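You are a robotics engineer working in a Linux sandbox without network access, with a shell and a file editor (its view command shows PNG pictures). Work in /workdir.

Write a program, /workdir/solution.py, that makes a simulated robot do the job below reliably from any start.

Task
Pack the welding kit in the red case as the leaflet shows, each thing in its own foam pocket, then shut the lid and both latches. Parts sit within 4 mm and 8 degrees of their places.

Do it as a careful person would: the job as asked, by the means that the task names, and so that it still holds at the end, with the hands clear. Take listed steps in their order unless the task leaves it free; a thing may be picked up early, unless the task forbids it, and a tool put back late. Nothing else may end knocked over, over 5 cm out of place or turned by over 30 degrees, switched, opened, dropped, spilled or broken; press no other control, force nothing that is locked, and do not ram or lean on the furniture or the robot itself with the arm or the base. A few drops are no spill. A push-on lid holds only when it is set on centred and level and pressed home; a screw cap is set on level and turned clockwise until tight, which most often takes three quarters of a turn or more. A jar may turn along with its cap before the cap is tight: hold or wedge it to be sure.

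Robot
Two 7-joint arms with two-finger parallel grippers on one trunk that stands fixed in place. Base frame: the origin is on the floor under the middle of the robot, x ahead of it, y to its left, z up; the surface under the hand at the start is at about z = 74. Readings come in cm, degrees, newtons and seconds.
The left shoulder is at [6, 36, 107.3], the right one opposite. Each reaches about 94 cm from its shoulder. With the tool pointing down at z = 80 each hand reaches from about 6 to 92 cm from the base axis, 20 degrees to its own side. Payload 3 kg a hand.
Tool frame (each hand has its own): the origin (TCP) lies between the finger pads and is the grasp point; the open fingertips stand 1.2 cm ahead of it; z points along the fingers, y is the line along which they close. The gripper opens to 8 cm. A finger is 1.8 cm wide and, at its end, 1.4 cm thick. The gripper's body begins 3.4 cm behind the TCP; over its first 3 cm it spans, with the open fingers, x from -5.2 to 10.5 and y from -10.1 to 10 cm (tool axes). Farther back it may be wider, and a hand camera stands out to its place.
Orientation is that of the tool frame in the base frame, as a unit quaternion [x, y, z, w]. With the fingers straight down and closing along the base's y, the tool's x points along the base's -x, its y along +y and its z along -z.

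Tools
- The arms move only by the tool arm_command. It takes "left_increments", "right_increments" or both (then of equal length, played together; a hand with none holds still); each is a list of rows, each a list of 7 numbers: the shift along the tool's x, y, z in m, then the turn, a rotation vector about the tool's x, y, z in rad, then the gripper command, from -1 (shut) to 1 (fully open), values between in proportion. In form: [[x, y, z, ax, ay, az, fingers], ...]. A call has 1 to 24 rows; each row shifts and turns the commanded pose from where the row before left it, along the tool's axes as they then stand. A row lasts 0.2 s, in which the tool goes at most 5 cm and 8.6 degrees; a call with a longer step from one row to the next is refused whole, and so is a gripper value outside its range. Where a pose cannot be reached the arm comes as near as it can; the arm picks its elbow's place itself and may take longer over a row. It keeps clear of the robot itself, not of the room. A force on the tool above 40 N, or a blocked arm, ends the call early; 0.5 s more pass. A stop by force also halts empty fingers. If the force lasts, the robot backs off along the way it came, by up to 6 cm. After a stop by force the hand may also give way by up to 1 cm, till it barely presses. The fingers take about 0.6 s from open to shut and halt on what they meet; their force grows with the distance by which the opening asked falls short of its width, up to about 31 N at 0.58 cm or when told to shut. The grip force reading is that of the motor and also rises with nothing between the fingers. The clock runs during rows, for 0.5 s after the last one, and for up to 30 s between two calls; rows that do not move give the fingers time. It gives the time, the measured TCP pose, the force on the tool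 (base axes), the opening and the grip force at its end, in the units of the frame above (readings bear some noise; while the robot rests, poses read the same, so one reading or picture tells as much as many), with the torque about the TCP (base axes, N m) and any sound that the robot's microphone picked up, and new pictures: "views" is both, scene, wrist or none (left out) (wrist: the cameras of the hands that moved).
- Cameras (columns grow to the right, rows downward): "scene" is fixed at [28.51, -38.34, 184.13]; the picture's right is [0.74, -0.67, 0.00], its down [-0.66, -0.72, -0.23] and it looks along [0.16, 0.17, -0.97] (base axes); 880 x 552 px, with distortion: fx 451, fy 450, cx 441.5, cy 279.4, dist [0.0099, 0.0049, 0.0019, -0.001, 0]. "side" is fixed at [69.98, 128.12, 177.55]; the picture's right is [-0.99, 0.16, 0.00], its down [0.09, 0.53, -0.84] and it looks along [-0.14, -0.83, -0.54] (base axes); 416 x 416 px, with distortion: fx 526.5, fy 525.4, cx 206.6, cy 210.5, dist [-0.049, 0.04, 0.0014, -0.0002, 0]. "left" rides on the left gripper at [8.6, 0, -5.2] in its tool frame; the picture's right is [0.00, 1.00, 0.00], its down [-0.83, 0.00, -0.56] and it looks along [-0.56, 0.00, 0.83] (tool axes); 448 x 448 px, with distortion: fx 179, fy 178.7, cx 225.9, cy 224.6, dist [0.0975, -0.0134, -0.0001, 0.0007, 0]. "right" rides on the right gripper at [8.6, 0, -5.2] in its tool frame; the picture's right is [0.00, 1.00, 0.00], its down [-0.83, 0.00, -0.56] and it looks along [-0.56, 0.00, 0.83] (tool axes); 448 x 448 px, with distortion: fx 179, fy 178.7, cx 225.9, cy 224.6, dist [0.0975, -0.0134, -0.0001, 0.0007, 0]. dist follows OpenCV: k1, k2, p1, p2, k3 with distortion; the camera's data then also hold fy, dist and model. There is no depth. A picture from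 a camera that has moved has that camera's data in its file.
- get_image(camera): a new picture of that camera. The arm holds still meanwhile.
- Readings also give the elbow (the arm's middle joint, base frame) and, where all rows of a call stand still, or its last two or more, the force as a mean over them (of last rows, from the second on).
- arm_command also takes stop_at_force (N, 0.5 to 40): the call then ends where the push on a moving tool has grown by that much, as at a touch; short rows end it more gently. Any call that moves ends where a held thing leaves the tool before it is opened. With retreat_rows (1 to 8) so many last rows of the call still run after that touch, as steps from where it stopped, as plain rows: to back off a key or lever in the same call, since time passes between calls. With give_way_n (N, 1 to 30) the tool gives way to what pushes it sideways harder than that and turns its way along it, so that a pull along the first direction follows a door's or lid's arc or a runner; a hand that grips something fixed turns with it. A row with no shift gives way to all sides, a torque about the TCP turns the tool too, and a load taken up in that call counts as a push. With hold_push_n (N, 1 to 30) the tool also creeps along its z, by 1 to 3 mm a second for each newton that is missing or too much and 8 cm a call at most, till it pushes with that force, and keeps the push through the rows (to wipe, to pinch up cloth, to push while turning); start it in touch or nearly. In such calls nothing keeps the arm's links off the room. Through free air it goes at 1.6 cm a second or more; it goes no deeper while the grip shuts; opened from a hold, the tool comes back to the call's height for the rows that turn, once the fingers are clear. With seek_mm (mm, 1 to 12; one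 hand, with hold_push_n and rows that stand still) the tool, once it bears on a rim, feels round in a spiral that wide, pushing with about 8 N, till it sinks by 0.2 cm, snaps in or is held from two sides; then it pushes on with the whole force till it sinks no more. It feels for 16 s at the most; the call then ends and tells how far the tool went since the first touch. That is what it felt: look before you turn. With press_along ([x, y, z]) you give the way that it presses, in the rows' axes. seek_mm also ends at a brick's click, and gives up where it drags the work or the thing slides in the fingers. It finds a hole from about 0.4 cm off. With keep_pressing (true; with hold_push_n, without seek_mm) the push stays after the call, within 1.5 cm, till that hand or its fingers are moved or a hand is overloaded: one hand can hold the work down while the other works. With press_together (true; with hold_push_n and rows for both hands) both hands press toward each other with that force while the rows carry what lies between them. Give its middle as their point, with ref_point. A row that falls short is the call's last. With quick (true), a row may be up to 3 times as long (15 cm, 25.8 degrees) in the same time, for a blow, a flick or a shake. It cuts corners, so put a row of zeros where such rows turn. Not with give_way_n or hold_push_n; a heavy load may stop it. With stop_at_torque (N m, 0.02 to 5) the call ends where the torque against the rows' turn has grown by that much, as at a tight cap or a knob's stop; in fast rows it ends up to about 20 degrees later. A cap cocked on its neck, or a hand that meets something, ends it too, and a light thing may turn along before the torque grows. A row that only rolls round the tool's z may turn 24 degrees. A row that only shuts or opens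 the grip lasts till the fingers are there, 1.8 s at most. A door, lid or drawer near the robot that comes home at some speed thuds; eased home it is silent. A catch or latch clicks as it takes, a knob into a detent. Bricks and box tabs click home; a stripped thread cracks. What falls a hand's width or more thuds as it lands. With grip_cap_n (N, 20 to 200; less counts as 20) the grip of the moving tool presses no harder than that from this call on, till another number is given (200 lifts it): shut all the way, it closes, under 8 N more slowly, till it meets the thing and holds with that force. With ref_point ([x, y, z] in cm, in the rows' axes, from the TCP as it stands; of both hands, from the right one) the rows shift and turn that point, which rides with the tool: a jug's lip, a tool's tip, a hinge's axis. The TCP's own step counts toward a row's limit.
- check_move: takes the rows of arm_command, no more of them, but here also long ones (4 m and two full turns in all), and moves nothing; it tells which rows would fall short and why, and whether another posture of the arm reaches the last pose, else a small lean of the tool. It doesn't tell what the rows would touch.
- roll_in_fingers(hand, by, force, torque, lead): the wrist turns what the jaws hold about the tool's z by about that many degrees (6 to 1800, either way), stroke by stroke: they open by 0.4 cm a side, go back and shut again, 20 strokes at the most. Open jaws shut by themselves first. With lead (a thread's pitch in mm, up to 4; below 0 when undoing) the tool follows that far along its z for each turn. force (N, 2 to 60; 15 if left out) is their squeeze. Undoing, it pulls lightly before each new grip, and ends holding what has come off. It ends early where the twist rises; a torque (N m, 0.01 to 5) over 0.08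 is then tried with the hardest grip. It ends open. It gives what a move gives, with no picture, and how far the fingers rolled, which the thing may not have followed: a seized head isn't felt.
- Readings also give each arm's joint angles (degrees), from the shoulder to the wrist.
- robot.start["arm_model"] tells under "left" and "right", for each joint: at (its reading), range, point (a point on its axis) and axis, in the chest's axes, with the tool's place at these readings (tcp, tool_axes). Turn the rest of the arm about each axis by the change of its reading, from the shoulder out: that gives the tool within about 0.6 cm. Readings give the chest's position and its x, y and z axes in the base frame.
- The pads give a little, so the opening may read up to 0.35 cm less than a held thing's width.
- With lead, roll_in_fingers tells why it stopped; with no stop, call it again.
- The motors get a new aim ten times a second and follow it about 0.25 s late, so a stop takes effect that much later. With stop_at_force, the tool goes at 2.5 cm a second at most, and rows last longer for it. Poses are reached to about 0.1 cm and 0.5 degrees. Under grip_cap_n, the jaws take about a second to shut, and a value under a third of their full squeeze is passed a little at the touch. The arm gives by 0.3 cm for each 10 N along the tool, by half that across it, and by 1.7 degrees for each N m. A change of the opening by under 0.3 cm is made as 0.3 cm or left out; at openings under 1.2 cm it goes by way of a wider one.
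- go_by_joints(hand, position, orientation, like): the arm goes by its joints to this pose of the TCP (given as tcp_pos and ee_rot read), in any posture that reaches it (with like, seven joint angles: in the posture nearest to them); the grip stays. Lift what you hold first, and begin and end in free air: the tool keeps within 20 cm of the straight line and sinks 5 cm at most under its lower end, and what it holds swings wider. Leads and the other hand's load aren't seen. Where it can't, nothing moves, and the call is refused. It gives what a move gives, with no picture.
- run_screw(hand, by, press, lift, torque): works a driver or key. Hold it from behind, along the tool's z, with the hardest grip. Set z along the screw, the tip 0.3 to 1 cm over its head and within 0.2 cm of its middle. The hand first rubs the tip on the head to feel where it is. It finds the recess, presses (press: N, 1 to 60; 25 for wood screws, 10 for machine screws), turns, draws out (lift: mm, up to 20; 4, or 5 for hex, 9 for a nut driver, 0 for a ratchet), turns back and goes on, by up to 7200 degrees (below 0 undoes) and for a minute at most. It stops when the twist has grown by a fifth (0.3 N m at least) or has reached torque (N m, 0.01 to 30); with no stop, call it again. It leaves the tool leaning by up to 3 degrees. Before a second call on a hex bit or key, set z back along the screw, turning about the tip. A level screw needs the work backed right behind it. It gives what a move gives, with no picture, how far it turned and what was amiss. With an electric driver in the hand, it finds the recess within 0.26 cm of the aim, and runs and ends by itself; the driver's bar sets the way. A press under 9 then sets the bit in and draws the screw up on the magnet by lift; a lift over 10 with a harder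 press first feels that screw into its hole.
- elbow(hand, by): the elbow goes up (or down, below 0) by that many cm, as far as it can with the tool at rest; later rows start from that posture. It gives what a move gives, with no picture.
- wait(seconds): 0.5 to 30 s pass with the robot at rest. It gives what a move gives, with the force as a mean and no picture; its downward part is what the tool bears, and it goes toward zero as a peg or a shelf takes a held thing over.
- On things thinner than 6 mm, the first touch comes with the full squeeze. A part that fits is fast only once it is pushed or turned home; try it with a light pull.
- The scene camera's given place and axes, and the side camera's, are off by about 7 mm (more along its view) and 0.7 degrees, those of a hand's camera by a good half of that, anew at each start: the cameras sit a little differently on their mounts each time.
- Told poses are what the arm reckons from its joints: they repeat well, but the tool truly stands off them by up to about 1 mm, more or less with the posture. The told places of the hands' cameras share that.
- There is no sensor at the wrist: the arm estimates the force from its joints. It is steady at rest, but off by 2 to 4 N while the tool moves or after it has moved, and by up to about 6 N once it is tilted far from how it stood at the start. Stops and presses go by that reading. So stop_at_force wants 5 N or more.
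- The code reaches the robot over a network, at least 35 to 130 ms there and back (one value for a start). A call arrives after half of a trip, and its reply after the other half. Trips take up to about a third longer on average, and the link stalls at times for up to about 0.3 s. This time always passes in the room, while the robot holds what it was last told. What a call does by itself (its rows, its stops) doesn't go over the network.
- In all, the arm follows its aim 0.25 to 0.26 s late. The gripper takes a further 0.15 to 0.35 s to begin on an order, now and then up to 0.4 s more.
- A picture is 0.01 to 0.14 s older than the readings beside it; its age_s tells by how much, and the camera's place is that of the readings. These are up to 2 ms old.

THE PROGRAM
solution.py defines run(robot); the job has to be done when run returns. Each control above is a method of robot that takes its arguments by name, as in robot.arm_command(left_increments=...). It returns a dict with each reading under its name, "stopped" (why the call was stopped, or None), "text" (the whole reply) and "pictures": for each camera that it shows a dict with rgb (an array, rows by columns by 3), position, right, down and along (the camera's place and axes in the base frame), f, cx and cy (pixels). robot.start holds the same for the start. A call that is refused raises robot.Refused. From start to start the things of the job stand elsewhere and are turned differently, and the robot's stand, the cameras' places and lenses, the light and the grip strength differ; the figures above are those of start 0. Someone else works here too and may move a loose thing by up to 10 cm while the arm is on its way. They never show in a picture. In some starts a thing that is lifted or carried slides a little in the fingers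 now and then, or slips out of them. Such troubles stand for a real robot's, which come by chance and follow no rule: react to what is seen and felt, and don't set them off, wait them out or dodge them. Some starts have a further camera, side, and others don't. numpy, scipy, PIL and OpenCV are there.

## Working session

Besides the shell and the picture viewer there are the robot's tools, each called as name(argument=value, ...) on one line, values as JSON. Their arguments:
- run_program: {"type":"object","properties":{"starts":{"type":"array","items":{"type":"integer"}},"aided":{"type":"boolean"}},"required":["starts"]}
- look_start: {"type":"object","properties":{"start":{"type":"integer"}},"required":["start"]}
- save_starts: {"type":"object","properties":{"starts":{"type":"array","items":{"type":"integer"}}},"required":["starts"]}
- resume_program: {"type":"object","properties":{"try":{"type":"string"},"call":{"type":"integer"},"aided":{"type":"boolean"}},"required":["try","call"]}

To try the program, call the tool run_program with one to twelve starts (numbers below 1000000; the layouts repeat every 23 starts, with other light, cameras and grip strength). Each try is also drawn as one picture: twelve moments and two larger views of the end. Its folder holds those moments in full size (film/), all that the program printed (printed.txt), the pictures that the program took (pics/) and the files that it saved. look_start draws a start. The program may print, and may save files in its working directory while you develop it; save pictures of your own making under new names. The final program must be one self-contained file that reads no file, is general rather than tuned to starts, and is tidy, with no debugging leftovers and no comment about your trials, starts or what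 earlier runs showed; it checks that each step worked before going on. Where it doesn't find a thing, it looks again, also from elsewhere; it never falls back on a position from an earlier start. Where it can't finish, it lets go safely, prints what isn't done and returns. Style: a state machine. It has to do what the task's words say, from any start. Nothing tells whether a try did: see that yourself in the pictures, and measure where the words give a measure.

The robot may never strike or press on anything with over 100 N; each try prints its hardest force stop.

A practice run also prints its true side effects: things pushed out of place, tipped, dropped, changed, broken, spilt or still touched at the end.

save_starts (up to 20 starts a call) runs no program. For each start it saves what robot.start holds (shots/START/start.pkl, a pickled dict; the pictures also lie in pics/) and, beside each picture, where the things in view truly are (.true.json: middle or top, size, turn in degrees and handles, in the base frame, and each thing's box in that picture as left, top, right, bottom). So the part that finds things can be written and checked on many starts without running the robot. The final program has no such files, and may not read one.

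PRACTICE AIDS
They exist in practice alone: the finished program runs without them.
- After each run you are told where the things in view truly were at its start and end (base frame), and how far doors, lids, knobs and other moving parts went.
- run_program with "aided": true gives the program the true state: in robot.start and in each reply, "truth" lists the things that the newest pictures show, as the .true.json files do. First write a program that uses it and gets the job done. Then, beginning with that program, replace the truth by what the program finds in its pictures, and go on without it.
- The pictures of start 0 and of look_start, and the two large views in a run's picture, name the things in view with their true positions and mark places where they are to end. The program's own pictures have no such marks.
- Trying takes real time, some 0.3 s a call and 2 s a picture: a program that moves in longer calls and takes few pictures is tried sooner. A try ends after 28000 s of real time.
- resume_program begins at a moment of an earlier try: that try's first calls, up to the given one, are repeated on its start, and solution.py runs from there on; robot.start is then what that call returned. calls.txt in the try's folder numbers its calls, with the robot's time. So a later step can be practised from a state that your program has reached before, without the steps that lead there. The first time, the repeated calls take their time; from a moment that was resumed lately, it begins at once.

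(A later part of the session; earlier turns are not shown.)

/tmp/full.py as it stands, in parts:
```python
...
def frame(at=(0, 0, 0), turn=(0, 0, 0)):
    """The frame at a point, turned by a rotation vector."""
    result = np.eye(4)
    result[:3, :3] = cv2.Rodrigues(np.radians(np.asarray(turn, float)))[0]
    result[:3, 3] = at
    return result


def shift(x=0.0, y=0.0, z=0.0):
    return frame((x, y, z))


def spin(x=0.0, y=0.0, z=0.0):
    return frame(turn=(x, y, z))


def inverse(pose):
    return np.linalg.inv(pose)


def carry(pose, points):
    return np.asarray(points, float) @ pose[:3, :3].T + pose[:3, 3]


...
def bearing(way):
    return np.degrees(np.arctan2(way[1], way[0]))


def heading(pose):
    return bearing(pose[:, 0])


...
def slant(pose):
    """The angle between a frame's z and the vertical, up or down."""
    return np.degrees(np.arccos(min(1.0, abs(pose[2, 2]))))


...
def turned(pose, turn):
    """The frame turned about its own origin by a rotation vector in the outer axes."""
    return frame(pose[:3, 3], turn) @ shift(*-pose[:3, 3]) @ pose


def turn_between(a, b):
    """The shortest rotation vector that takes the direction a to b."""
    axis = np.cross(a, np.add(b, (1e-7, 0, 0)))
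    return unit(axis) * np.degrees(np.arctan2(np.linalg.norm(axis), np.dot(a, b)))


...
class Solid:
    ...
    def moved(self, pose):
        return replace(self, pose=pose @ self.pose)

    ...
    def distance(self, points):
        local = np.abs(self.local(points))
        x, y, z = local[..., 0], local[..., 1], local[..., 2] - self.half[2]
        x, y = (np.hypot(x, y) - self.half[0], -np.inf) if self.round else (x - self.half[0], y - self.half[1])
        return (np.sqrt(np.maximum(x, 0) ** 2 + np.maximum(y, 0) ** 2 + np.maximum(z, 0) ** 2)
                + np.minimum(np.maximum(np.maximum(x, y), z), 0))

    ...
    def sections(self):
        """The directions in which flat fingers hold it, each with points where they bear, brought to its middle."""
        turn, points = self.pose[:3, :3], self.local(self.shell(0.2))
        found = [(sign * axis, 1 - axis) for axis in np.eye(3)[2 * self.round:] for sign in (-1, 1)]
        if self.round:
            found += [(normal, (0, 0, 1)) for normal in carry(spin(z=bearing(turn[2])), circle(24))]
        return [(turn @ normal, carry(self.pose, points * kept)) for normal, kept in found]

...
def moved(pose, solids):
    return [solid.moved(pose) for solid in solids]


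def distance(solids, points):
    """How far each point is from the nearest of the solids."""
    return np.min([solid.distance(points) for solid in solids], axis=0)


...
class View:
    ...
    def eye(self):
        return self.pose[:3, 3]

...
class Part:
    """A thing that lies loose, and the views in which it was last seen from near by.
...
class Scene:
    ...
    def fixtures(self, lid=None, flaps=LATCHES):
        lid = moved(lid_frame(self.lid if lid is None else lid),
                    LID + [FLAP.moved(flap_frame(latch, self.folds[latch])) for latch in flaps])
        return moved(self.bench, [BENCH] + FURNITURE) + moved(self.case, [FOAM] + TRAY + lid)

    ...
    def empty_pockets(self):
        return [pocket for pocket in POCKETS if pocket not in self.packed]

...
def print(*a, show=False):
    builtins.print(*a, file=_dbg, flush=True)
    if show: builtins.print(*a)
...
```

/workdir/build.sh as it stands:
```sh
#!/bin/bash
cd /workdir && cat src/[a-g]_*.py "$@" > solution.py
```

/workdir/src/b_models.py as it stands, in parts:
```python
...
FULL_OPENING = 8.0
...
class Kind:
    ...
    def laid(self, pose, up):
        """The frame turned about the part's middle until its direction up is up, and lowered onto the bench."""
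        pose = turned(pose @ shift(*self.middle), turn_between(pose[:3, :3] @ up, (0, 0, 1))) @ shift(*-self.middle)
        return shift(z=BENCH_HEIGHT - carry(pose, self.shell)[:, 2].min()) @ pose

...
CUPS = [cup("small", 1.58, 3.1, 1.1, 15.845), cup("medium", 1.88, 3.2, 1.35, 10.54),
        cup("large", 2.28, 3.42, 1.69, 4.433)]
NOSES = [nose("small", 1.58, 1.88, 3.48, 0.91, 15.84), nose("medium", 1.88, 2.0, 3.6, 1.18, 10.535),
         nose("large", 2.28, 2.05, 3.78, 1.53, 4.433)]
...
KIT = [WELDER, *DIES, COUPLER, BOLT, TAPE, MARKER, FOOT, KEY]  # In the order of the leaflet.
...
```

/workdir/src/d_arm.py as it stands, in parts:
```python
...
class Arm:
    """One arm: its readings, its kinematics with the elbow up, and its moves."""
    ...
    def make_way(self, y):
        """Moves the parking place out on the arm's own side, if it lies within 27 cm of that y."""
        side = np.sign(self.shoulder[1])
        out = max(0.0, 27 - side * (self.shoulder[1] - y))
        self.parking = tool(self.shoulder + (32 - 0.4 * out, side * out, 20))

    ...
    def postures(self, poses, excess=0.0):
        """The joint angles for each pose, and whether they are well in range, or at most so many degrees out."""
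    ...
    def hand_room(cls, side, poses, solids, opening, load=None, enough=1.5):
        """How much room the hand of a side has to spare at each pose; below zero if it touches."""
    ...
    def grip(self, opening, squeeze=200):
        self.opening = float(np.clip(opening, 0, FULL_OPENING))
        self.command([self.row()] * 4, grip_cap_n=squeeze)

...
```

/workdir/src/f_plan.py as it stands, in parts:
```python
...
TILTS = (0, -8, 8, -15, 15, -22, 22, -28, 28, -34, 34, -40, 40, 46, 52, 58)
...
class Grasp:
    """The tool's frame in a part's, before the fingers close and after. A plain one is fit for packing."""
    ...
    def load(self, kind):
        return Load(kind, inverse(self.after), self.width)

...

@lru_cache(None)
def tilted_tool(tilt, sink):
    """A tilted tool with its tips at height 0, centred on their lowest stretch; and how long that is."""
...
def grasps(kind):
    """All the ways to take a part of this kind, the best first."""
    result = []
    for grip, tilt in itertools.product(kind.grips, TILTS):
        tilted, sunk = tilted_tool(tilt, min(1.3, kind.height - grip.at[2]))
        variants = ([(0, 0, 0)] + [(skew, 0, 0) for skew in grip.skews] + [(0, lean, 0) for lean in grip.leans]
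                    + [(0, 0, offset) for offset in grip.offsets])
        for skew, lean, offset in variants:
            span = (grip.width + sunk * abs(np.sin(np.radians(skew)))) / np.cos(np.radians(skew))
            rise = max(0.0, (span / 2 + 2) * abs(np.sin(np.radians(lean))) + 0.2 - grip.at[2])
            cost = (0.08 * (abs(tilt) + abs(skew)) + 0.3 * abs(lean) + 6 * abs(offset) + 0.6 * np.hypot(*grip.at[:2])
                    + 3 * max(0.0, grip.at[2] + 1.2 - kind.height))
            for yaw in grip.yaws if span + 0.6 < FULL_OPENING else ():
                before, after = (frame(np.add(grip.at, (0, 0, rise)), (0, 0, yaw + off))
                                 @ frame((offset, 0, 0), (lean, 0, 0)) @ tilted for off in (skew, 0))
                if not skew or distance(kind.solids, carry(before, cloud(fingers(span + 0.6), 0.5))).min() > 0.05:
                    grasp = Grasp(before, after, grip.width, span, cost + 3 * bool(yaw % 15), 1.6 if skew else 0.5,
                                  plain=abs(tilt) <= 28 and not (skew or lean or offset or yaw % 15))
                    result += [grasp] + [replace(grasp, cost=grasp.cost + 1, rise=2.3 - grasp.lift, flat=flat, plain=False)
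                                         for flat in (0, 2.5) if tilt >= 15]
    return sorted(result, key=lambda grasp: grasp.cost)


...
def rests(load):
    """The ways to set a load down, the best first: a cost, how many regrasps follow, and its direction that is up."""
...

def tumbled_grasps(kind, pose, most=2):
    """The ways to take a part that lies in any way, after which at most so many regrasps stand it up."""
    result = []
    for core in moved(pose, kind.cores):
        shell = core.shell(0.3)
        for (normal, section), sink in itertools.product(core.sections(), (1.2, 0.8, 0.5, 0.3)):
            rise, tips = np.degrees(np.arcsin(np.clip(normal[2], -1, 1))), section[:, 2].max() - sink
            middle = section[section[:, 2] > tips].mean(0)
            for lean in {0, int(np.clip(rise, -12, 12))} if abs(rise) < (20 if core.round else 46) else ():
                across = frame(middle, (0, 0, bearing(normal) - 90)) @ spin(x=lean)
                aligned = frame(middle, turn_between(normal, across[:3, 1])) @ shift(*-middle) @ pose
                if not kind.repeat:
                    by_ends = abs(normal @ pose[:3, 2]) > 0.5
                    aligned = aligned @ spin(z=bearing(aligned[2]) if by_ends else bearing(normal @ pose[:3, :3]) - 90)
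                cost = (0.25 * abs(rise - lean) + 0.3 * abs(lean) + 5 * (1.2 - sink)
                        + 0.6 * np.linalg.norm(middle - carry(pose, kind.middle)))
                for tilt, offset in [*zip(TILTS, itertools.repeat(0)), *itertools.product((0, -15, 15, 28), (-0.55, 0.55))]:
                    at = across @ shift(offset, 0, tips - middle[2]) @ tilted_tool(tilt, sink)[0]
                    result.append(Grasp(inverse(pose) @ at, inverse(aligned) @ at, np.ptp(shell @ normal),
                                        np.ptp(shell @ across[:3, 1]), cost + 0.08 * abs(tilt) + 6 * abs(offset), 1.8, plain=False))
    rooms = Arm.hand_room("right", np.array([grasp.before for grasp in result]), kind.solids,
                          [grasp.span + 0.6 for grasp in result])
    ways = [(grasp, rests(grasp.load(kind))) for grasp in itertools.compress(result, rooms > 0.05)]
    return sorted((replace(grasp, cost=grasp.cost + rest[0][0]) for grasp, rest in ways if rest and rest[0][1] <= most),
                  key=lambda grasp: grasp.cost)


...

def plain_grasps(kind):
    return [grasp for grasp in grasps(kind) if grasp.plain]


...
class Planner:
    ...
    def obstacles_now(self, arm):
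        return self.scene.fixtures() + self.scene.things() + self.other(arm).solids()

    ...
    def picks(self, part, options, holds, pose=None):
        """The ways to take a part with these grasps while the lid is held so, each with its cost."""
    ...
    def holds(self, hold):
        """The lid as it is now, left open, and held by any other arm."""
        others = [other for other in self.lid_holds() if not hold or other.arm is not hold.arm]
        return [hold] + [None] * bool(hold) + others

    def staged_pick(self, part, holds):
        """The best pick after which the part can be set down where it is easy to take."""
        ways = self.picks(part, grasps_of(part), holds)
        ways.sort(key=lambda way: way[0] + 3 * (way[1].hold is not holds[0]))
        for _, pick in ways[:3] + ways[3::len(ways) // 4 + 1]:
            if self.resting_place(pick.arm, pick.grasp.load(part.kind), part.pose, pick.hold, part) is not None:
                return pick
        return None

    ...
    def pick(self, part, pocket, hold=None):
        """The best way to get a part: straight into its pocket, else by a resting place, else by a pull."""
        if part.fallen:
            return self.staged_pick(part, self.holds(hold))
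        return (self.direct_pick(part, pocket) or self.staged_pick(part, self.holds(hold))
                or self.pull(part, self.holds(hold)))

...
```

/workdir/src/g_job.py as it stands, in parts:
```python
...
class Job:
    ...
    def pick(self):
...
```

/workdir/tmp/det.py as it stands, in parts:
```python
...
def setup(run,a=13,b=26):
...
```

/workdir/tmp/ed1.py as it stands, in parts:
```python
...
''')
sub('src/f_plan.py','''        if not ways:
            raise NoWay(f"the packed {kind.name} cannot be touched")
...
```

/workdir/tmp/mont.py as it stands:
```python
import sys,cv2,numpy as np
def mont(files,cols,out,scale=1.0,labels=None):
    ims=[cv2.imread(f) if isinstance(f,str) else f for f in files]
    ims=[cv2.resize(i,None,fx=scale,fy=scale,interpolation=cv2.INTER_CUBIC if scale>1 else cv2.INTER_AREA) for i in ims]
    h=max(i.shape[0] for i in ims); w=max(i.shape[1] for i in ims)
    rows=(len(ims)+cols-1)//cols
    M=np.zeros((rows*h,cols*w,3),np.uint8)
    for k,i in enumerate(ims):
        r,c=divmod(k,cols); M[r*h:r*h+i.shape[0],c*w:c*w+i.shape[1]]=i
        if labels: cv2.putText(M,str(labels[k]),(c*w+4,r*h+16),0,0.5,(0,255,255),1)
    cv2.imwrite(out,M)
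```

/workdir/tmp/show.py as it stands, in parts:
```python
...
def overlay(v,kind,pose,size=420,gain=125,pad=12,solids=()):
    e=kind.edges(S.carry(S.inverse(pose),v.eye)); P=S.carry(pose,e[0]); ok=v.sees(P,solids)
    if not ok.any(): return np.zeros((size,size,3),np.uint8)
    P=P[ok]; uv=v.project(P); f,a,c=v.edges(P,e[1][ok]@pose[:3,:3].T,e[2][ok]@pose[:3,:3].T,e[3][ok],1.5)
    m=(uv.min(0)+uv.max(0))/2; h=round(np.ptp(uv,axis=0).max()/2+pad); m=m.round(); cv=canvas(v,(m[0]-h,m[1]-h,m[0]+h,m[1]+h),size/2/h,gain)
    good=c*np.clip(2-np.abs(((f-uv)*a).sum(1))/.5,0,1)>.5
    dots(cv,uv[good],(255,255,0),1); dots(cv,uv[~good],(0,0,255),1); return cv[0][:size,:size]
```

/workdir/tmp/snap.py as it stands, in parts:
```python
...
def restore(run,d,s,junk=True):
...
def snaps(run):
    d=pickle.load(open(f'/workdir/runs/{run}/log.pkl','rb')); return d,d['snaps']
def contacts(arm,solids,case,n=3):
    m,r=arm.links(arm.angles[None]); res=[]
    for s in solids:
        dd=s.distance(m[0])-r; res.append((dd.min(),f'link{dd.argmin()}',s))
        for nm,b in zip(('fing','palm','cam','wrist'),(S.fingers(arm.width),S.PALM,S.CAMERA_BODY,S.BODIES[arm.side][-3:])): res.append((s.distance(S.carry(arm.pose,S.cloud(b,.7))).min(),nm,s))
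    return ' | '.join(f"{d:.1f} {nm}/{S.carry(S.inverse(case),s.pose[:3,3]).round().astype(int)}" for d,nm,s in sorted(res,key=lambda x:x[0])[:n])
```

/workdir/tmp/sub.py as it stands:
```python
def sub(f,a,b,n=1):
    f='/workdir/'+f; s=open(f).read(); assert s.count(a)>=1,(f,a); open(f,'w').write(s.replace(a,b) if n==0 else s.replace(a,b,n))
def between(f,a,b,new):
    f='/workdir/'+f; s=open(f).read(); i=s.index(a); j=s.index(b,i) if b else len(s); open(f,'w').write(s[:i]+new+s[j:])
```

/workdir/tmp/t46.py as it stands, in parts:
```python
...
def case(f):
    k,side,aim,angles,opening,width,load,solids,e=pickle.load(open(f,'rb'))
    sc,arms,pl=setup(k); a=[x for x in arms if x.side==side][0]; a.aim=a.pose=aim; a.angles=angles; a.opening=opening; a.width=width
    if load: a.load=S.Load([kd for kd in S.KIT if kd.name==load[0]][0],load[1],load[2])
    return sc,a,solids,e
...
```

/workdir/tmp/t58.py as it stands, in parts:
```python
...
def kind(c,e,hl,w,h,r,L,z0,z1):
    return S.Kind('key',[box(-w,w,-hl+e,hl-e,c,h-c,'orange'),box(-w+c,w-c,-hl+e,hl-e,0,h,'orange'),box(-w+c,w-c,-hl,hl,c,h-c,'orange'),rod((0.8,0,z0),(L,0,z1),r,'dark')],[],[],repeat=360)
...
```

```bash
cd /workdir && sed -n 1,261p src/a_geometry.py
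```

```text
"""Packs the pipe welding kit into its case, shuts the lid and closes both latches.

Lengths are in cm and angles in degrees. A frame is a 4 x 4 matrix. The case's frame lies in
the middle of the foam's top, with x toward the hinge and z up. A part's frame lies under its
middle as it stands in its pocket.
"""
import itertools
from collections import Counter
from contextlib import suppress
from dataclasses import dataclass, replace
from enum import Enum, auto
from functools import lru_cache

import cv2
import numpy as np
from scipy import ndimage
from scipy.sparse.csgraph import dijkstra
from scipy.spatial.distance import cdist
from scipy.spatial.transform import Rotation


# ---------------------------------------------------------------------------- geometry

def frame(at=(0, 0, 0), turn=(0, 0, 0)):
    """The frame at a point, turned by a rotation vector."""
    result = np.eye(4)
    result[:3, :3] = cv2.Rodrigues(np.radians(np.asarray(turn, float)))[0]
    result[:3, 3] = at
    return result


def shift(x=0.0, y=0.0, z=0.0):
    return frame((x, y, z))


def spin(x=0.0, y=0.0, z=0.0):
    return frame(turn=(x, y, z))


def inverse(pose):
    return np.linalg.inv(pose)


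def carry(pose, points):
    return np.asarray(points, float) @ pose[:3, :3].T + pose[:3, 3]


def unit(vectors):
    return vectors / np.maximum(np.linalg.norm(vectors, axis=-1, keepdims=True), 1e-9)


def turn_of(pose):
    return Rotation.from_matrix(pose[:3, :3]).as_rotvec(degrees=True)


def bearing(way):
    return np.degrees(np.arctan2(way[1], way[0]))


def heading(pose):
    return bearing(pose[:, 0])


def level(pose, height):
    """The frame set upright at a height."""
    return frame((*pose[:2, 3], height), (0, 0, heading(pose)))


def slant(pose):
    """The angle between a frame's z and the vertical, up or down."""
    return np.degrees(np.arccos(min(1.0, abs(pose[2, 2]))))


def apart(a, b):
    """The distance and the angle between two frames."""
    return np.linalg.norm(a[:3, 3] - b[:3, 3]), np.linalg.norm(turn_of(inverse(a) @ b))


def nearest(poses, pose):
    """The number of the frame that lies nearest to a given one."""
    return int(np.argmin([apart(other, pose)[0] for other in poses]))


def turned(pose, turn):
    """The frame turned about its own origin by a rotation vector in the outer axes."""
    return frame(pose[:3, 3], turn) @ shift(*-pose[:3, 3]) @ pose


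def turn_between(a, b):
    """The shortest rotation vector that takes the direction a to b."""
    axis = np.cross(a, np.add(b, (1e-7, 0, 0)))
    return unit(axis) * np.degrees(np.arctan2(np.linalg.norm(axis), np.dot(a, b)))


def tool(at, yaw=0.0, lean=(0, 0, 0)):
    """A tool pose with the fingers down. At yaw 0 its camera is on the robot's side."""
    return frame(at, lean) @ spin(z=yaw) @ spin(y=180)


def circle(count):
    angles = np.arange(count) * 2 * np.pi / count
    return np.c_[np.cos(angles), np.sin(angles), np.zeros(count)]


def sphere(step, limit=180):
    """Directions about step apart, up to an angle from z."""
    return np.vstack([circle(max(1, round(360 * np.sin(tilt) / step))) * np.sin(tilt) + (0, 0, np.cos(tilt))
                      for tilt in np.radians(np.arange(0, limit + 1, step))])


def spread(low, high, step):
    """The middles of equal stretches, none longer than step, from low to high."""
    count = max(1, int(np.ceil((high - low) / step)))
    return low + (np.arange(count) + 0.5) * (high - low) / count


@dataclass
class Solid:
    """A box, or a cylinder about its frame's z."""
    pose: np.ndarray
    half: np.ndarray
    round: bool = False
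    colour: str = ""

    def moved(self, pose):
        return replace(self, pose=pose @ self.pose)

    def local(self, points):
        return (points - self.pose[:3, 3]) @ self.pose[:3, :3]

    def distance(self, points):
        local = np.abs(self.local(points))
        x, y, z = local[..., 0], local[..., 1], local[..., 2] - self.half[2]
        x, y = (np.hypot(x, y) - self.half[0], -np.inf) if self.round else (x - self.half[0], y - self.half[1])
        return (np.sqrt(np.maximum(x, 0) ** 2 + np.maximum(y, 0) ** 2 + np.maximum(z, 0) ** 2)
                + np.minimum(np.maximum(np.maximum(x, y), z), 0))

    def met(self, eye, points, grow=0.0):
        """Where each ray enters, as a share of the way from eye to its point, else infinity."""
        start = self.local(eye)
        way = self.local(points) - start + 1e-9
        half = np.maximum(self.half + grow, 1e-3)
        a, b = (-half - start) / way, (half - start) / way
        enter, leave = np.minimum(a, b).max(-1), np.maximum(a, b).min(-1)
        if self.round:
            square = way[..., 0] ** 2 + way[..., 1] ** 2
            middle = -(way[..., :2] @ start[:2]) / square
            depth = middle ** 2 - (start[:2] @ start[:2] - half[0] ** 2) / square
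            reach = np.sqrt(np.maximum(depth, 0))
            enter, leave = np.maximum(enter, middle - reach), np.minimum(leave, middle + reach)
        return np.where((enter < leave) & (leave > 0), enter, np.inf)

    def shell(self, step):
        """Points all over the surface."""
        lines = [np.linspace(-h, h, int(np.ceil(2 * h / step)) + 1) for h in self.half]
        if self.round:
            ring = circle(max(8, int(2 * np.pi * self.half[0] / step))) * self.half[0]
            points = np.vstack([ring + (0, 0, z) for z in lines[2]])
        else:
            points = np.stack(np.meshgrid(*lines), -1).reshape(-1, 3)
            points = points[np.isclose(np.abs(points), self.half).any(1)]
        return carry(self.pose, points)

    def sections(self):
        """The directions in which flat fingers hold it, each with points where they bear, brought to its middle."""
        turn, points = self.pose[:3, :3], self.local(self.shell(0.2))
        found = [(sign * axis, 1 - axis) for axis in np.eye(3)[2 * self.round:] for sign in (-1, 1)]
        if self.round:
            found += [(normal, (0, 0, 1)) for normal in carry(spin(z=bearing(turn[2])), circle(24))]
        return [(turn @ normal, carry(self.pose, points * kept)) for normal, kept in found]

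    def outline(self, eye, step):
        """Points on the outline as seen from eye: their places, tangents and outward ways."""
        eye, half, axes, found = self.local(eye), self.half, np.eye(3), []
        if self.round:
            ring = circle(max(12, int(2 * np.pi * half[0] / step)))
            side_seen = ring @ eye > half[0]
            for sign in (-1, 1):
                rim = ring[side_seen != (sign * eye[2] > half[2])]
                found.append((rim * half[0] + sign * half[2] * axes[2], np.cross(axes[2], rim),
                              rim + sign * axes[2]))
            off = np.hypot(eye[0], eye[1])
            for sign in (-1, 1) if off > half[0] else ():
                angle = np.arctan2(eye[1], eye[0]) + sign * np.arccos(half[0] / off)
                out = np.array([np.cos(angle), np.sin(angle), 0])
                points = out * half[0] + spread(-half[2], half[2], step)[:, None] * axes[2]
                found.append((points, points * 0 + axes[2], points * 0 + out))
        else:
            for k, a, b in itertools.product(range(3), (-1, 1), (-1, 1)):
                i, j = (k + 1) % 3, (k + 2) % 3
                if (a * eye[i] > half[i]) != (b * eye[j] > half[j]):
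                    out = a * axes[i] + b * axes[j]
                    points = out * half + spread(-half[k], half[k], step)[:, None] * axes[k]
                    found.append((points, points * 0 + axes[k], points * 0 + out))
        points, along, out = (np.vstack(column) for column in zip(*found or [np.zeros((3, 0, 3))]))
        return carry(self.pose, points), along @ self.pose[:3, :3].T, out @ self.pose[:3, :3].T


def box(x0, x1, y0, y1, z0, z1, colour=""):
    low, high = np.array([x0, y0, z0], float), np.array([x1, y1, z1], float)
    return Solid(frame((low + high) / 2), np.abs(high - low) / 2, False, colour)


def rod(start, end, radius, colour=""):
    start, end = np.asarray(start, float), np.asarray(end, float)
    half = np.array([radius, radius, np.linalg.norm(end - start) / 2])
    return Solid(frame((start + end) / 2, turn_between((0, 0, 1), end - start)), half, True, colour)


def disc(radius, z0, z1, colour="", x=0.0, y=0.0):
    return rod((x, y, z0), (x, y, z1), radius, colour)


def moved(pose, solids):
    return [solid.moved(pose) for solid in solids]


def distance(solids, points):
    """How far each point is from the nearest of the solids."""
    return np.min([solid.distance(points) for solid in solids], axis=0)


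def cloud(solids, step):
    return np.vstack([solid.shell(step) for solid in solids])


class Skin:
    """The points of a surface, gathered in patches so that far ones are ruled out quickly."""

    def __init__(self, points, cell):
        patch = np.unique(np.floor(points / cell), axis=0, return_inverse=True)[1].ravel()
        sizes = np.bincount(patch)
        self.points = np.array([np.resize(points[patch == k], (sizes.max(), 3)) for k in range(len(sizes))])
        self.middles = (self.points.min(1) + self.points.max(1)) / 2
        self.radii = np.linalg.norm(self.points - self.middles[:, None], axis=-1).max(1)
        self.middle = (points.min(0) + points.max(0)) / 2
        self.radius = np.linalg.norm(points - self.middle, axis=1).max()

    def clearance(self, solids, poses, enough):
        """For each pose, how far the surface stays from the solids, up to enough."""
        least = np.full(len(poses), float(enough))
        turns, places = poses[:, :3, :3].transpose(0, 2, 1), poses[:, None, :3, 3]
        middle, middles = self.middle @ turns + places[:, 0], self.middles @ turns + places
        centres, sizes = np.array([(solid.pose[:3, 3], solid.half) for solid in solids]).transpose(1, 0, 2)
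        gaps = cdist(centres, middle).min(1, initial=np.inf) - np.linalg.norm(sizes, axis=1) - self.radius
        for solid in itertools.compress(solids, gaps < enough):
            near = np.flatnonzero((solid.distance(middle) - self.radius < least) & (least > -0.5))
            rows, patches = np.nonzero(solid.distance(middles[near]) - self.radii < least[near, None])
            if len(rows):
                points = self.points[patches] @ turns[near[rows]] + places[near[rows]]
                np.minimum.at(least, near[rows], solid.distance(points).min(1))
        return least


def hidden(solids, eye, points, grow=0.0, share=1.0):
    """Which of the points the solids hide from the eye."""
    result = np.zeros(points.shape[:-1], bool)
    for solid in solids:
        result |= solid.met(eye, points, grow) < share
    return result
```

```bash
cd /workdir/tmp; cat > t106.py <<'EOF'
from why import *
import time
seed=int(sys.argv[1]); N=int(sys.argv[2]); rng=np.random.default_rng(seed)
KS=[S.CUPS[0],S.CUPS[2],S.NOSES[0],S.NOSES[2],S.COUPLER,S.BOLT,S.BOLT,S.TAPE,S.FOOT,S.FOOT,S.FOOT,S.MARKER,S.KEY]
ZONES={'back':((12.5,27),(-22,22)),'side':((-12,12),(19.5,25)),'front':((-19,-12),(-20,20))}
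for n in range(N):
    k=int(rng.integers(23)); kind=KS[rng.integers(len(KS))]; zone=rng.choice(['back','back','back','side','front'])
    sc,arms,pl=setup(k,0); sc.loose=[]; arms[0].make_way(sc.case[1,3])
    for a in arms: a.pose=a.aim=a.parking; a.angles=a.postures([a.parking])[0][0]
    for po in S.POCKETS:
        if S.KIT.index(po.kind)<S.KIT.index(kind): sc.packed[po]=po.pose
    up=kind.ups[rng.integers(6) if kind.topple>90 else rng.integers(5) if kind.topple==90 else 0]
    if kind is S.BOLT: up=kind.ups[1]
    while True:
        (u0,u1),(v0,v1)=ZONES[zone]; u,v=rng.uniform(u0,u1),rng.uniform(v0,v1)*(rng.choice([-1,1]) if zone=='side' else 1)
        pose=S.spin(z=rng.uniform(-180,180))@kind.laid(np.eye(4),up); m=S.carry(pose,kind.middle); w=S.carry(sc.case,(u,v,0)); pose=S.shift(*(w-m)[:2])@pose
        if S.distance(sc.fixtures(12)[1:],S.carry(pose,kind.shell)).min()>0.05: break
    p=S.Part(kind,pose); sc.loose=[p]; t=time.time()
    pk=pl.pick(p,sc.empty_pockets()[0])
    res='FAIL' if pk is None else 'pull' if pk.pull is not None else 'ok'
    print(res,zone,f'L{k}',kind.name,up.round(1),f'({u:.1f},{v:.1f}) h{S.heading(pose):.0f} {time.time()-t:.0f}s',flush=True)
EOF
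export OMP_NUM_THREADS=1; (timeout 560 python t106.py 1 120 > o0.txt & timeout 560 python t106.py 2 120 > o1.txt; wait); cat o0.txt o1.txt | awk '{print $1,$2}' | sort | uniq -c; grep -h FAIL o0.txt o1.txt
```

```text
     37 FAIL back
      1 FAIL front
     97 ok back
     55 ok front
     48 ok side
      2 pull back
FAIL back L9 bolt [1.  0.  0.1] (21.5,12.2) h41 2s
FAIL back L22 stand foot [0. 1. 0.] (24.5,17.0) h58 1s
FAIL back L1 bolt [1.  0.  0.1] (19.1,3.8) h122 1s
FAIL back L1 small nose die [1. 0. 0.] (17.1,-8.2) h28 1s
FAIL back L11 stand foot [ 0.  0. -1.] (26.5,-4.3) h106 1s
FAIL back L0 bolt [1.  0.  0.1] (14.4,-12.2) h22 2s
FAIL back L4 large cup die [0. 1. 0.] (24.5,-19.3) h-147 2s
FAIL back L17 bolt [1.  0.  0.1] (18.6,-18.4) h154 2s
FAIL back L15 stand foot [0. 1. 0.] (25.8,7.5) h69 1s
FAIL back L6 large cup die [-1.  0.  0.] (23.3,-16.4) h110 1s
FAIL back L21 small nose die [-1.  0.  0.] (20.4,-3.2) h-136 1s
FAIL back L6 stand foot [ 0.  0. -1.] (20.4,-4.3) h126 1s
FAIL back L11 bolt [1.  0.  0.1] (18.2,1.5) h-123 2s
FAIL back L11 stand foot [ 0. -1.  0.] (25.4,17.9) h145 1s
FAIL back L20 large cup die [ 0. -1.  0.] (26.0,16.4) h-131 2s
FAIL back L8 stand foot [0. 0. 1.] (15.7,-6.5) h-42 4s
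FAIL back L7 large nose die [0. 1. 0.] (25.0,18.6) h157 2s
FAIL back L20 large cup die [0. 1. 0.] (24.9,-3.0) h-179 1s
FAIL back L0 bolt [1.  0.  0.1] (13.6,16.3) h133 3s
FAIL back L22 stand foot [ 0. -1.  0.] (15.2,14.4) h108 1s
FAIL back L9 coupler [1. 0. 0.] (14.1,-2.4) h-140 1s
FAIL back L13 small cup die [1. 0. 0.] (26.0,12.8) h-41 1s
FAIL back L19 large nose die [1. 0. 0.] (24.3,-18.0) h36 2s
FAIL back L1 stand foot [ 0.  0. -1.] (15.5,-2.6) h109 1s
FAIL back L21 bolt [1.  0.  0.1] (26.4,9.3) h86 10s
FAIL back L22 bolt [1.  0.  0.1] (15.3,-1.2) h-115 2s
FAIL back L8 bolt [1.  0.  0.1] (17.2,12.3) h121 1s
FAIL back L19 small cup die [ 0. -1.  0.] (14.1,-3.1) h-20 1s
FAIL back L2 bolt [1.  0.  0.1] (23.6,7.1) h125 2s
FAIL back L15 coupler [ 0. -1.  0.] (23.2,5.7) h-176 1s
FAIL back L1 bolt [1.  0.  0.1] (25.3,-2.7) h45 2s
FAIL back L6 bolt [1.  0.  0.1] (21.9,-17.9) h-110 9s
FAIL back L11 stand foot [0. 1. 0.] (22.7,-20.0) h57 1s
FAIL back L9 stand foot [0. 1. 0.] (24.8,-4.6) h124 1s
FAIL back L20 stand foot [ 0. -1.  0.] (21.8,4.1) h-50 1s
FAIL back L22 stand foot [ 0.  0. -1.] (22.3,1.8) h115 1s
FAIL front L4 stand foot [ 0.  0. -1.] (-14.5,-3.3) h-83 2s
FAIL back L13 stand foot [ 0. -1.  0.] (21.1,-16.2) h67 1s
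```

```bash
cd /workdir/tmp; cp -r ../src src_036; cat > e1.py <<'EOF'
from sub import *
between('src/f_plan.py','def tumbled_grasps(','def plain_grasps','''def tumbled_grasps(kind, pose, most=2, skews=(0,)):
    """The ways to take a part that lies in any way, after which at most so many regrasps stand it up."""
    result = []
    for core in moved(pose, kind.cores):
        shell = core.shell(0.3)
        for (normal, section), sink, skew in itertools.product(core.sections(), (1.2, 0.8, 0.5, 0.3), skews):
            rise, tips = np.degrees(np.arcsin(np.clip(normal[2], -1, 1))), section[:, 2].max() - sink
            middle = section[section[:, 2] > tips].mean(0)
            for lean in {0, int(np.clip(rise, -12, 12))} if abs(rise) < (8 if skew else 20 if core.round else 46) else ():
                square = frame(middle, (0, 0, bearing(normal) - 90)) @ spin(x=lean)
                across = turned(square, (0, 0, skew))
                aligned = frame(middle, turn_between(normal, across[:3, 1])) @ shift(*-middle) @ pose
                if not kind.repeat:
                    by_ends = abs(normal @ pose[:3, 2]) > 0.5
                    aligned = aligned @ spin(z=bearing(aligned[2]) if by_ends else bearing(normal @ pose[:3, :3]) - 90)
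                cost = (0.25 * abs(rise - lean) + 0.3 * abs(lean) + 0.15 * abs(skew) + 5 * (1.2 - sink)
                        + 0.6 * np.linalg.norm(middle - carry(pose, kind.middle)))
                for tilt, offset in [*zip(TILTS, itertools.repeat(0)), *itertools.product((0, -15, 15, 28), (-0.55, 0.55))]:
                    tilted, sunk = tilted_tool(tilt, sink)
                    at = across @ shift(offset, 0, tips - middle[2]) @ tilted
                    span = askew(np.ptp(shell @ square[:3, 1]), sunk, skew)
                    if span + 0.6 < FULL_OPENING and not (skew and offset):
                        result.append(Grasp(inverse(pose) @ at, inverse(aligned) @ at, np.ptp(shell @ normal), span,
                                            cost + 0.08 * abs(tilt) + 6 * abs(offset), 1.8, plain=False))
    rooms = Arm.hand_room("right", np.array([grasp.before for grasp in result]), kind.solids,
                          [grasp.span + 0.6 for grasp in result])
    ways = [(grasp, rests(grasp.load(kind))) for grasp in itertools.compress(result, rooms > 0.05)]
    return sorted((replace(grasp, cost=grasp.cost + rest[0][0]) for grasp, rest in ways if rest and rest[0][1] <= most),
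                  key=lambda grasp: grasp.cost)


def grasps_of(part, skews=(0,)):
    return tumbled_grasps(part.kind, part.pose, 2, skews) if part.fallen else grasps(part.kind)


''')
sub('src/f_plan.py','''@lru_cache(None)
def grasps(kind):''','''def askew(width, sunk, skew):
    """How wide a bar is between pads so long that close askew on it."""
    return (width + sunk * abs(np.sin(np.radians(skew)))) / np.cos(np.radians(skew))


@lru_cache(None)
def grasps(kind):''')
sub('src/f_plan.py','span = (grip.width + sunk * abs(np.sin(np.radians(skew)))) / np.cos(np.radians(skew))','span = askew(grip.width, sunk, skew)')
sub('src/f_plan.py','''    def staged_pick(self, part, holds):
        """The best pick after which the part can be set down where it is easy to take."""
        ways = self.picks(part, grasps_of(part), holds)''','''    def staged_pick(self, part, holds, skews=(0,)):
        """The best pick after which the part can be set down where it is easy to take."""
        ways = self.picks(part, grasps_of(part, skews), holds)''')
sub('src/f_plan.py','''        if part.fallen:
            return self.staged_pick(part, self.holds(hold))
''','''        if part.fallen:
            return self.staged_pick(part, self.holds(hold)) or self.staged_pick(part, self.holds(hold), (-35, -20, 20, 35))
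''')
EOF
python e1.py; cd ..; ./build.sh dev/debug.py; cd tmp; export OMP_NUM_THREADS=1; (timeout 560 python t106.py 1 120 > o0.txt & timeout 560 python t106.py 2 120 > o1.txt; wait); cat o0.txt o1.txt | awk '{print $1,$2}' | sort | uniq -c; grep -h FAIL o0.txt o1.txt
```

```text
     14 FAIL back
      1 FAIL front
    120 ok back
     55 ok front
     48 ok side
      2 pull back
FAIL back L0 bolt [1.  0.  0.1] (14.4,-12.2) h22 3s
FAIL back L15 stand foot [0. 1. 0.] (25.8,7.5) h69 4s
FAIL back L8 stand foot [0. 0. 1.] (15.7,-6.5) h-42 4s
FAIL back L0 bolt [1.  0.  0.1] (13.6,16.3) h133 4s
FAIL back L22 stand foot [ 0. -1.  0.] (15.2,14.4) h108 4s
FAIL back L9 coupler [1. 0. 0.] (14.1,-2.4) h-140 3s
FAIL back L1 stand foot [ 0.  0. -1.] (15.5,-2.6) h109 3s
FAIL back L21 bolt [1.  0.  0.1] (26.4,9.3) h86 10s
FAIL back L22 bolt [1.  0.  0.1] (15.3,-1.2) h-115 2s
FAIL back L8 bolt [1.  0.  0.1] (17.2,12.3) h121 2s
FAIL back L2 bolt [1.  0.  0.1] (23.6,7.1) h125 2s
FAIL back L15 coupler [ 0. -1.  0.] (23.2,5.7) h-176 2s
FAIL back L6 bolt [1.  0.  0.1] (21.9,-17.9) h-110 9s
FAIL front L4 stand foot [ 0.  0. -1.] (-14.5,-3.3) h-83 6s
FAIL back L13 stand foot [ 0. -1.  0.] (21.1,-16.2) h67 5s
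```

```bash
cd /workdir; sed -n 136,140p runs/036_start145/calls.txt | cut -c1-400; grep -n "call139\b" runs/036_start145/debug.txt | head -2 | cut -c1-100; cd tmp; python - <<'EOF'
from snap import *
run='036_start145'
d,sn=snaps(run)
for i,s in enumerate(sn):
    if s['state']=='RECOVER': break
for s in sn[i-1:i+2]:
    sc,arms,pl=restore(run,d,s); a=arms[1]
    print(s['state'],s['call'],s['hold'],S.carry(S.inverse(sc.case),a.pose[:3,3]),yaw(a.pose).round(),S.slant(a.pose).round(),a.angles,a.width)
    print('   ',contacts(a,pl.obstacles_now(a),sc.case,4))
EOF
```

```text
136 273.3 s arm_command
137 277.0 s arm_command
138 278.4 s go_by_joints
139 280.9 s arm_command
140 282.7 s arm_command
19:      call139 arm_command [] stopped in row 10 (left hand): the force on the tool passed its limi
21:[281s cpu74 call139] RECOVER 
CHOOSE 136 ('right', -11.0, (15, -10), 12) [11.3 16.6  9.9] -150.0 0.0 [  26.3   24.9    2.5  118.3   -1.6   37.  -180.1] 8.0
    2.9 fing/[1 0 7] | 4.0 fing/[ 1 19  5] | 4.0 fing/[12  0  3] | 4.9 cam/[37  0 17]
RECOVER 139 ('right', -11.0, (15, -10), 12) [18.8 12.3  2.5] -165.0 0.0 [  26.9   45.1    2.2   95.5   -2.2   39.5 -164.9] 3.57
    0.6 fing/[19 12  1] | 1.4 fing/[19 12  1] | 1.5 fing/[19 12 -1] | 1.9 palm/[1 0 7]
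CHOOSE 140 ('right', -11.0, (15, -10), 12) [18.8 12.4  5.5] -165.0 0.0 [  26.5   41.7    2.6   96.5   -2.4   41.9 -164.9] 3.58
    2.6 cam/[37  0 17] | 2.8 wrist/[37  0 17] | 2.9 wrist/[36 -1 31] | 3.0 palm/[37  0 17]
```

```bash
cd /workdir; sed -n 40,44p runs/036_start155/debug.txt | cut -c1-120;  sed -n 63,74p runs/036_start155/debug.txt | cut -c1-150; sed -n 175,178p runs/036_start155/calls.txt | cut -c1-300; cd tmp; python - <<'EOF'
from snap import *
run='036_start155'
d,sn=snaps(run)
for s in [s for s in sn if s['state']=='RECOVER'][:3]:
    sc,arms,pl=restore(run,d,s); a=arms[0]
    w=[p for p in sc.loose if p.kind is S.WELDER][0]
    print(s['state'],s['call'],s['hold'],S.carry(S.inverse(sc.case),a.pose[:3,3]),S.carry(S.inverse(w.pose),a.pose[:3,3]),yaw(a.pose).round(),S.slant(a.pose).round(),a.angles,a.width)
    print('   ',contacts(a,pl.obstacles_now(a),sc.case,4))
    print(w.pose[:3,3].round(2).tolist(),S.heading(w.pose))
print([ (t['centre'],t['yaw']) for t in d['log'][40]['truth'] if 'welder' in t['name']])
EOF
```

```text
   #40 last 0.73 n170 d[ 0.  0. -0.] r[ 0. -0.  0.] z73.99 t0
      call178 arm_command [] stopped in row 12 (right hand): the force on the tool changed by as much as was asked; the 
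PICK: the right arm did not get through (stopped in row 12 (right hand): the force on the tool changed by as much as was
[390s cpu77 call178] RECOVER 
   #41 case 0.98 n1092 d[ 0.06  0.   -0.01] r[0.  0.  0.8] z76.14 t0
[446s cpu80 call210] RECOVER 
   #47 case 0.99 n1046 d[-0.   -0.02 -0.01] r[-0. -0. -0.] z76.13 t0
[458s cpu80 call217] CHOOSE welder(-4,-36,178) woodenblo(-10,39,0) key(24,-28,-12) marker(3,-23,102) coupler(-9,31) coupler(11,39) smallnose(-16,27) m
[458s cpu81 call217] INSPECT welder [ -3.7 -36.4] right yaw-92 slant0 skew0 open7.4 lid105.0 direct 
   #48 inspect 0.77 n119 d[-0.01  0.07  0.  ] r[ 0.  -0.   0.1] z73.97 t0
[467s cpu81 call220] PICK welder [ -3.7 -36.3] right yaw-91 slant0 skew0 open7.4 lid105.0 direct 
   #49 hover 0.74 n286 d[ 0.01 -0.03  0.03] r[ 0.  -0.  -0.1] z74.00 t0
   #49 last 0.70 n165 d[ 0.   -0.04 -0.  ] r[ 0.  -0.   0.1] z74.00 t0
   #50 load 0.74 n94 d[ 0.02  0.06 -0.03] r[ 0.2 -0.   0. ]
[484s cpu81 call228] INSERT 
   #51 load 0.13 n94 d[ 0.  0. -0.] r[-0.  0. -0.]
   #51 load 0.70 n100 d[-0.07  0.02 -0.32] r[0.2 2.3 0.2]
175 383.7 s arm_command
176 385.0 s go_by_joints
177 385.7 s arm_command
178 389.5 s arm_command
RECOVER 178 None [  0.1 -35.1   2. ] [-3.7 -1.3  4.1] 92.0 0.0 [-11.8  17.6   0.4 151.5  -0.1  11.   80.4] 7.4
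    0.1 fing/[-10 -33  -1] | 0.6 fing/[ -1 -37   0] | 0.6 fing/[  3 -39   0] | 0.7 fing/[  2 -34   0]
[43.01, -45.38, 74.0] 178.45449163900224
RECOVER 196 None [ -0.4 -35.1   2. ] [-3.7 -1.3  4.1] 91.0 0.0 [-11.7  17.6   0.3 151.5  -0.2  10.9  80.1] 7.4
    0.1 fing/[-11 -33  -1] | 0.6 fing/[ -1 -37   0] | 0.6 fing/[  2 -39   0] | 0.7 fing/[  2 -34   0]
[43.04, -45.4, 73.98] 178.38947308015054
RECOVER 210 None [ -0.2 -35.1   2.1] [-3.7 -1.3  4.1] 91.0 0.0 [-11.   17.5  -0.2 151.6   1.   10.6  79.3] 7.4
    0.1 fing/[-11 -33  -1] | 0.6 fing/[  2 -39   0] | 0.6 fing/[ -1 -37   0] | 0.7 fing/[  2 -34   0]
[43.04, -45.4, 73.97] 178.45224879787756
[([42.9, -45.2, 76.9], 178.0)]
```

```bash
cd /workdir; sed -n 5,40p runs/036_start145/debug.txt | cut -c1-330; cd tmp; python - <<'EOF'
from show import *
d,vs=load('036_start145')
K={k.name:k for k in S.KIT}
ims=[]
for n,what,pose,k,case in d['notes']:
    if 42<=n<=50 and what in('inspect','hover') : ims.append(overlay(vs[n],K[k],pose,330,pad=25)); print(n,what,k)
while len(ims)%4: ims.append(ims[0]*0)
cv2.imwrite('o.png',np.vstack([np.hstack(ims[i:i+4]) for i in range(0,len(ims),4)]))
EOF
```

```text
   #12 calibrate 0.96 n5213 d[0. 0. 0.] r[0. 0. 0.] z76.18 t0
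[55s cpu11 call31] SURVEY 
   #39 case 0.99 n800 d[ 0.05 -0.03 -0.04] r[ 0.1 -0.   0.2] z76.14 t0
[247s cpu68 call127] CHOOSE welder(8,-35,169) woodenblo(-11,39,0) tapemeasu(-13,-30,-141) standfoot(13,27,163) standfoot(10,49,103) coupler(23,31) coupler(-16,42) smallcupd(-6,23) mediumcup(8,38) smallnose(0,42) mediumnos(3,32) largenose(4,25) bolt(-16,25) bolt(-5,41) bolt(11,22) key(17,-4,-47) marker(35,-9,-17) largecupd(19,12)
[247s cpu70 call127] INSPECT large cup die [18.8 12.4] left yaw165 slant0 skew0 open5.8 lid12.0  
   #43 inspect 0.87 n62 d[ 0.01 -0.06  0.  ] r[-0. -0.  0.] z73.92 t0
[263s cpu71 call130] CHOOSE 
[263s cpu72 call130] PICK medium nose die [18.8 12.3] left yaw165 slant0 skew0 open3.6 lid12.0  
   #44 hover 0.43 n147 d[-0.    0.    0.02] r[-0. -0.  0.] z73.94 t0
   #44 last 0.11 n85 d[-0.    0.01  0.  ] r[ 0. -0. -0.] z73.94 t0
[269s cpu72 call133] INSPECT medium nose die [18.8 12.3] left yaw165 slant0 skew0 open3.6 lid12.0  
   #45 inspect 0.86 n62 d[-0.02 -0.02  0.  ] r[ 0.  0. -0.] z73.92 t0
[273s cpu73 call136] CHOOSE welder(8,-35,169) woodenblo(-11,39,0) tapemeasu(-13,-30,-141) standfoot(13,27,163) standfoot(10,49,103) coupler(23,31) coupler(-16,42) smallcupd(-6,23) mediumcup(8,38) smallnose(0,42) largenose(4,25) bolt(-16,25) bolt(-5,41) bolt(11,22) key(17,-4,-47) marker(35,-9,-17) mediumnos(19,12)
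[273s cpu74 call136] PICK medium nose die [18.8 12.3] left yaw165 slant0 skew0 open3.6 lid12.0  
      call139 arm_command [] stopped in row 10 (left hand): the force on the tool passed its limit at 40 N (the readings are from after the stop); the commanded pose is now the measured one
PICK: the left arm did not get through (stopped in row 10 (left hand): the force on the tool passed its limit at 40 N (the readings are from after the stop); the commanded pose is now the measured one)
[281s cpu74 call139] RECOVER 
[283s cpu74 call140] CHOOSE welder(8,-35,169) woodenblo(-11,39,0) tapemeasu(-13,-30,-141) standfoot(13,27,163) standfoot(10,49,103) coupler(23,31) coupler(-16,42) smallcupd(-6,23) mediumcup(8,38) smallnose(0,42) largenose(4,25) bolt(-16,25) bolt(-5,41) bolt(11,22) key(17,-4,-47) marker(35,-9,-17) mediumnos(19,12)
[283s cpu75 call140] INSPECT medium nose die [18.8 12.3] left yaw-165 slant0 skew0 open3.6 lid12.0  
   #46 inspect 0.89 n62 d[0.06 0.05 0.  ] r[0. 0. 0.] z73.92 t0
[288s cpu76 call143] CHOOSE welder(8,-35,169) woodenblo(-11,39,0) tapemeasu(-13,-30,-141) standfoot(13,27,163) standfoot(10,49,103) coupler(23,31) coupler(-16,42) smallcupd(-6,23) mediumcup(8,38) smallnose(0,42) largenose(4,25) bolt(-16,25) bolt(-5,41) bolt(11,22) key(17,-4,-47) marker(35,-9,-17) mediumnos(19,12)
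[288s cpu77 call143] PICK medium nose die [18.9 12.3] left yaw180 slant0 skew0 open3.6 lid12.0  
   #47 hover 0.43 n147 d[-0.    0.    0.02] r[-0.  0.  0.] z73.94 t0
   #47 last 0.12 n85 d[ 0.03  0.04 -0.  ] r[-0. -0.  0.] z73.94 t0
[294s cpu77 call146] INSPECT medium nose die [18.9 12.3] left yaw180 slant0 skew0 open3.6 lid12.0  
   #48 inspect 0.94 n87 d[-0.02  0.01  0.01] r[-0. -0. -0.] z73.93 t0
[299s cpu78 call149] CHOOSE welder(8,-35,169) woodenblo(-11,39,0) tapemeasu(-13,-30,-141) standfoot(13,27,163) standfoot(10,49,103) coupler(23,31) coupler(-16,42) smallcupd(-6,23) mediumcup(8,38) smallnose(0,42) largenose(4,25) bolt(-16,25) bolt(-5,41) bolt(11,22) key(17,-4,-47) marker(35,-9,-17) largecupd(19,12)
[299s cpu80 call149] PICK large cup die [18.8 12.3] left yaw-165 slant0 skew0 open5.8 lid12.0  
   #49 hover 0.74 n200 d[-0.01 -0.01  0.07] r[-0. -0.  0.] z73.99 t0
   #49 last 0.55 n113 d[-0.02 -0.01 -0.  ] r[-0. -0. -0.] z73.99 t0
   #50 load 0.65 n84 d[ 0.01  0.04 -0.03] r[0.1 0.  0. ]
[313s cpu80 call156] SET_DOWN 
   #51 load 0.61 n84 d[ 0. -0. -0.] r[-0.  0. -0.]
      call179 arm_command [] stopped in row 11 (left hand): the force on the tool changed by as much as was asked; the commanded pose now lies on the row's line, as far along as the tool got
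   set d[ 0.02 -0.03 -0.01] r[-0.1  0.   0. ] F[ 1.  -0.4 -0.1] w4.51 q[ 19.  19.   0. 152.   2.   9.  77.] ()
[357s cpu81 call181] CHOOSE welder(8,-35,169) woodenblo(-11,39,0) tapemeasu(-13,-30,-141) standfoot(13,27,163) standfoot(10,49,103) coupler(23,31) coupler(-16,42) smallcupd(-6,23) mediumcup(8,38) smallnose(0,42) largenose(4,25) bolt(-16,25) bolt(-5,41) bolt(11,22) key(17,-4,-47) marker(35,-9,-17) largecupd(-2,32)
43 inspect medium nose die
44 hover medium nose die
45 inspect medium nose die
46 inspect medium nose die
47 hover medium nose die
48 inspect large cup die
49 hover large cup die
```

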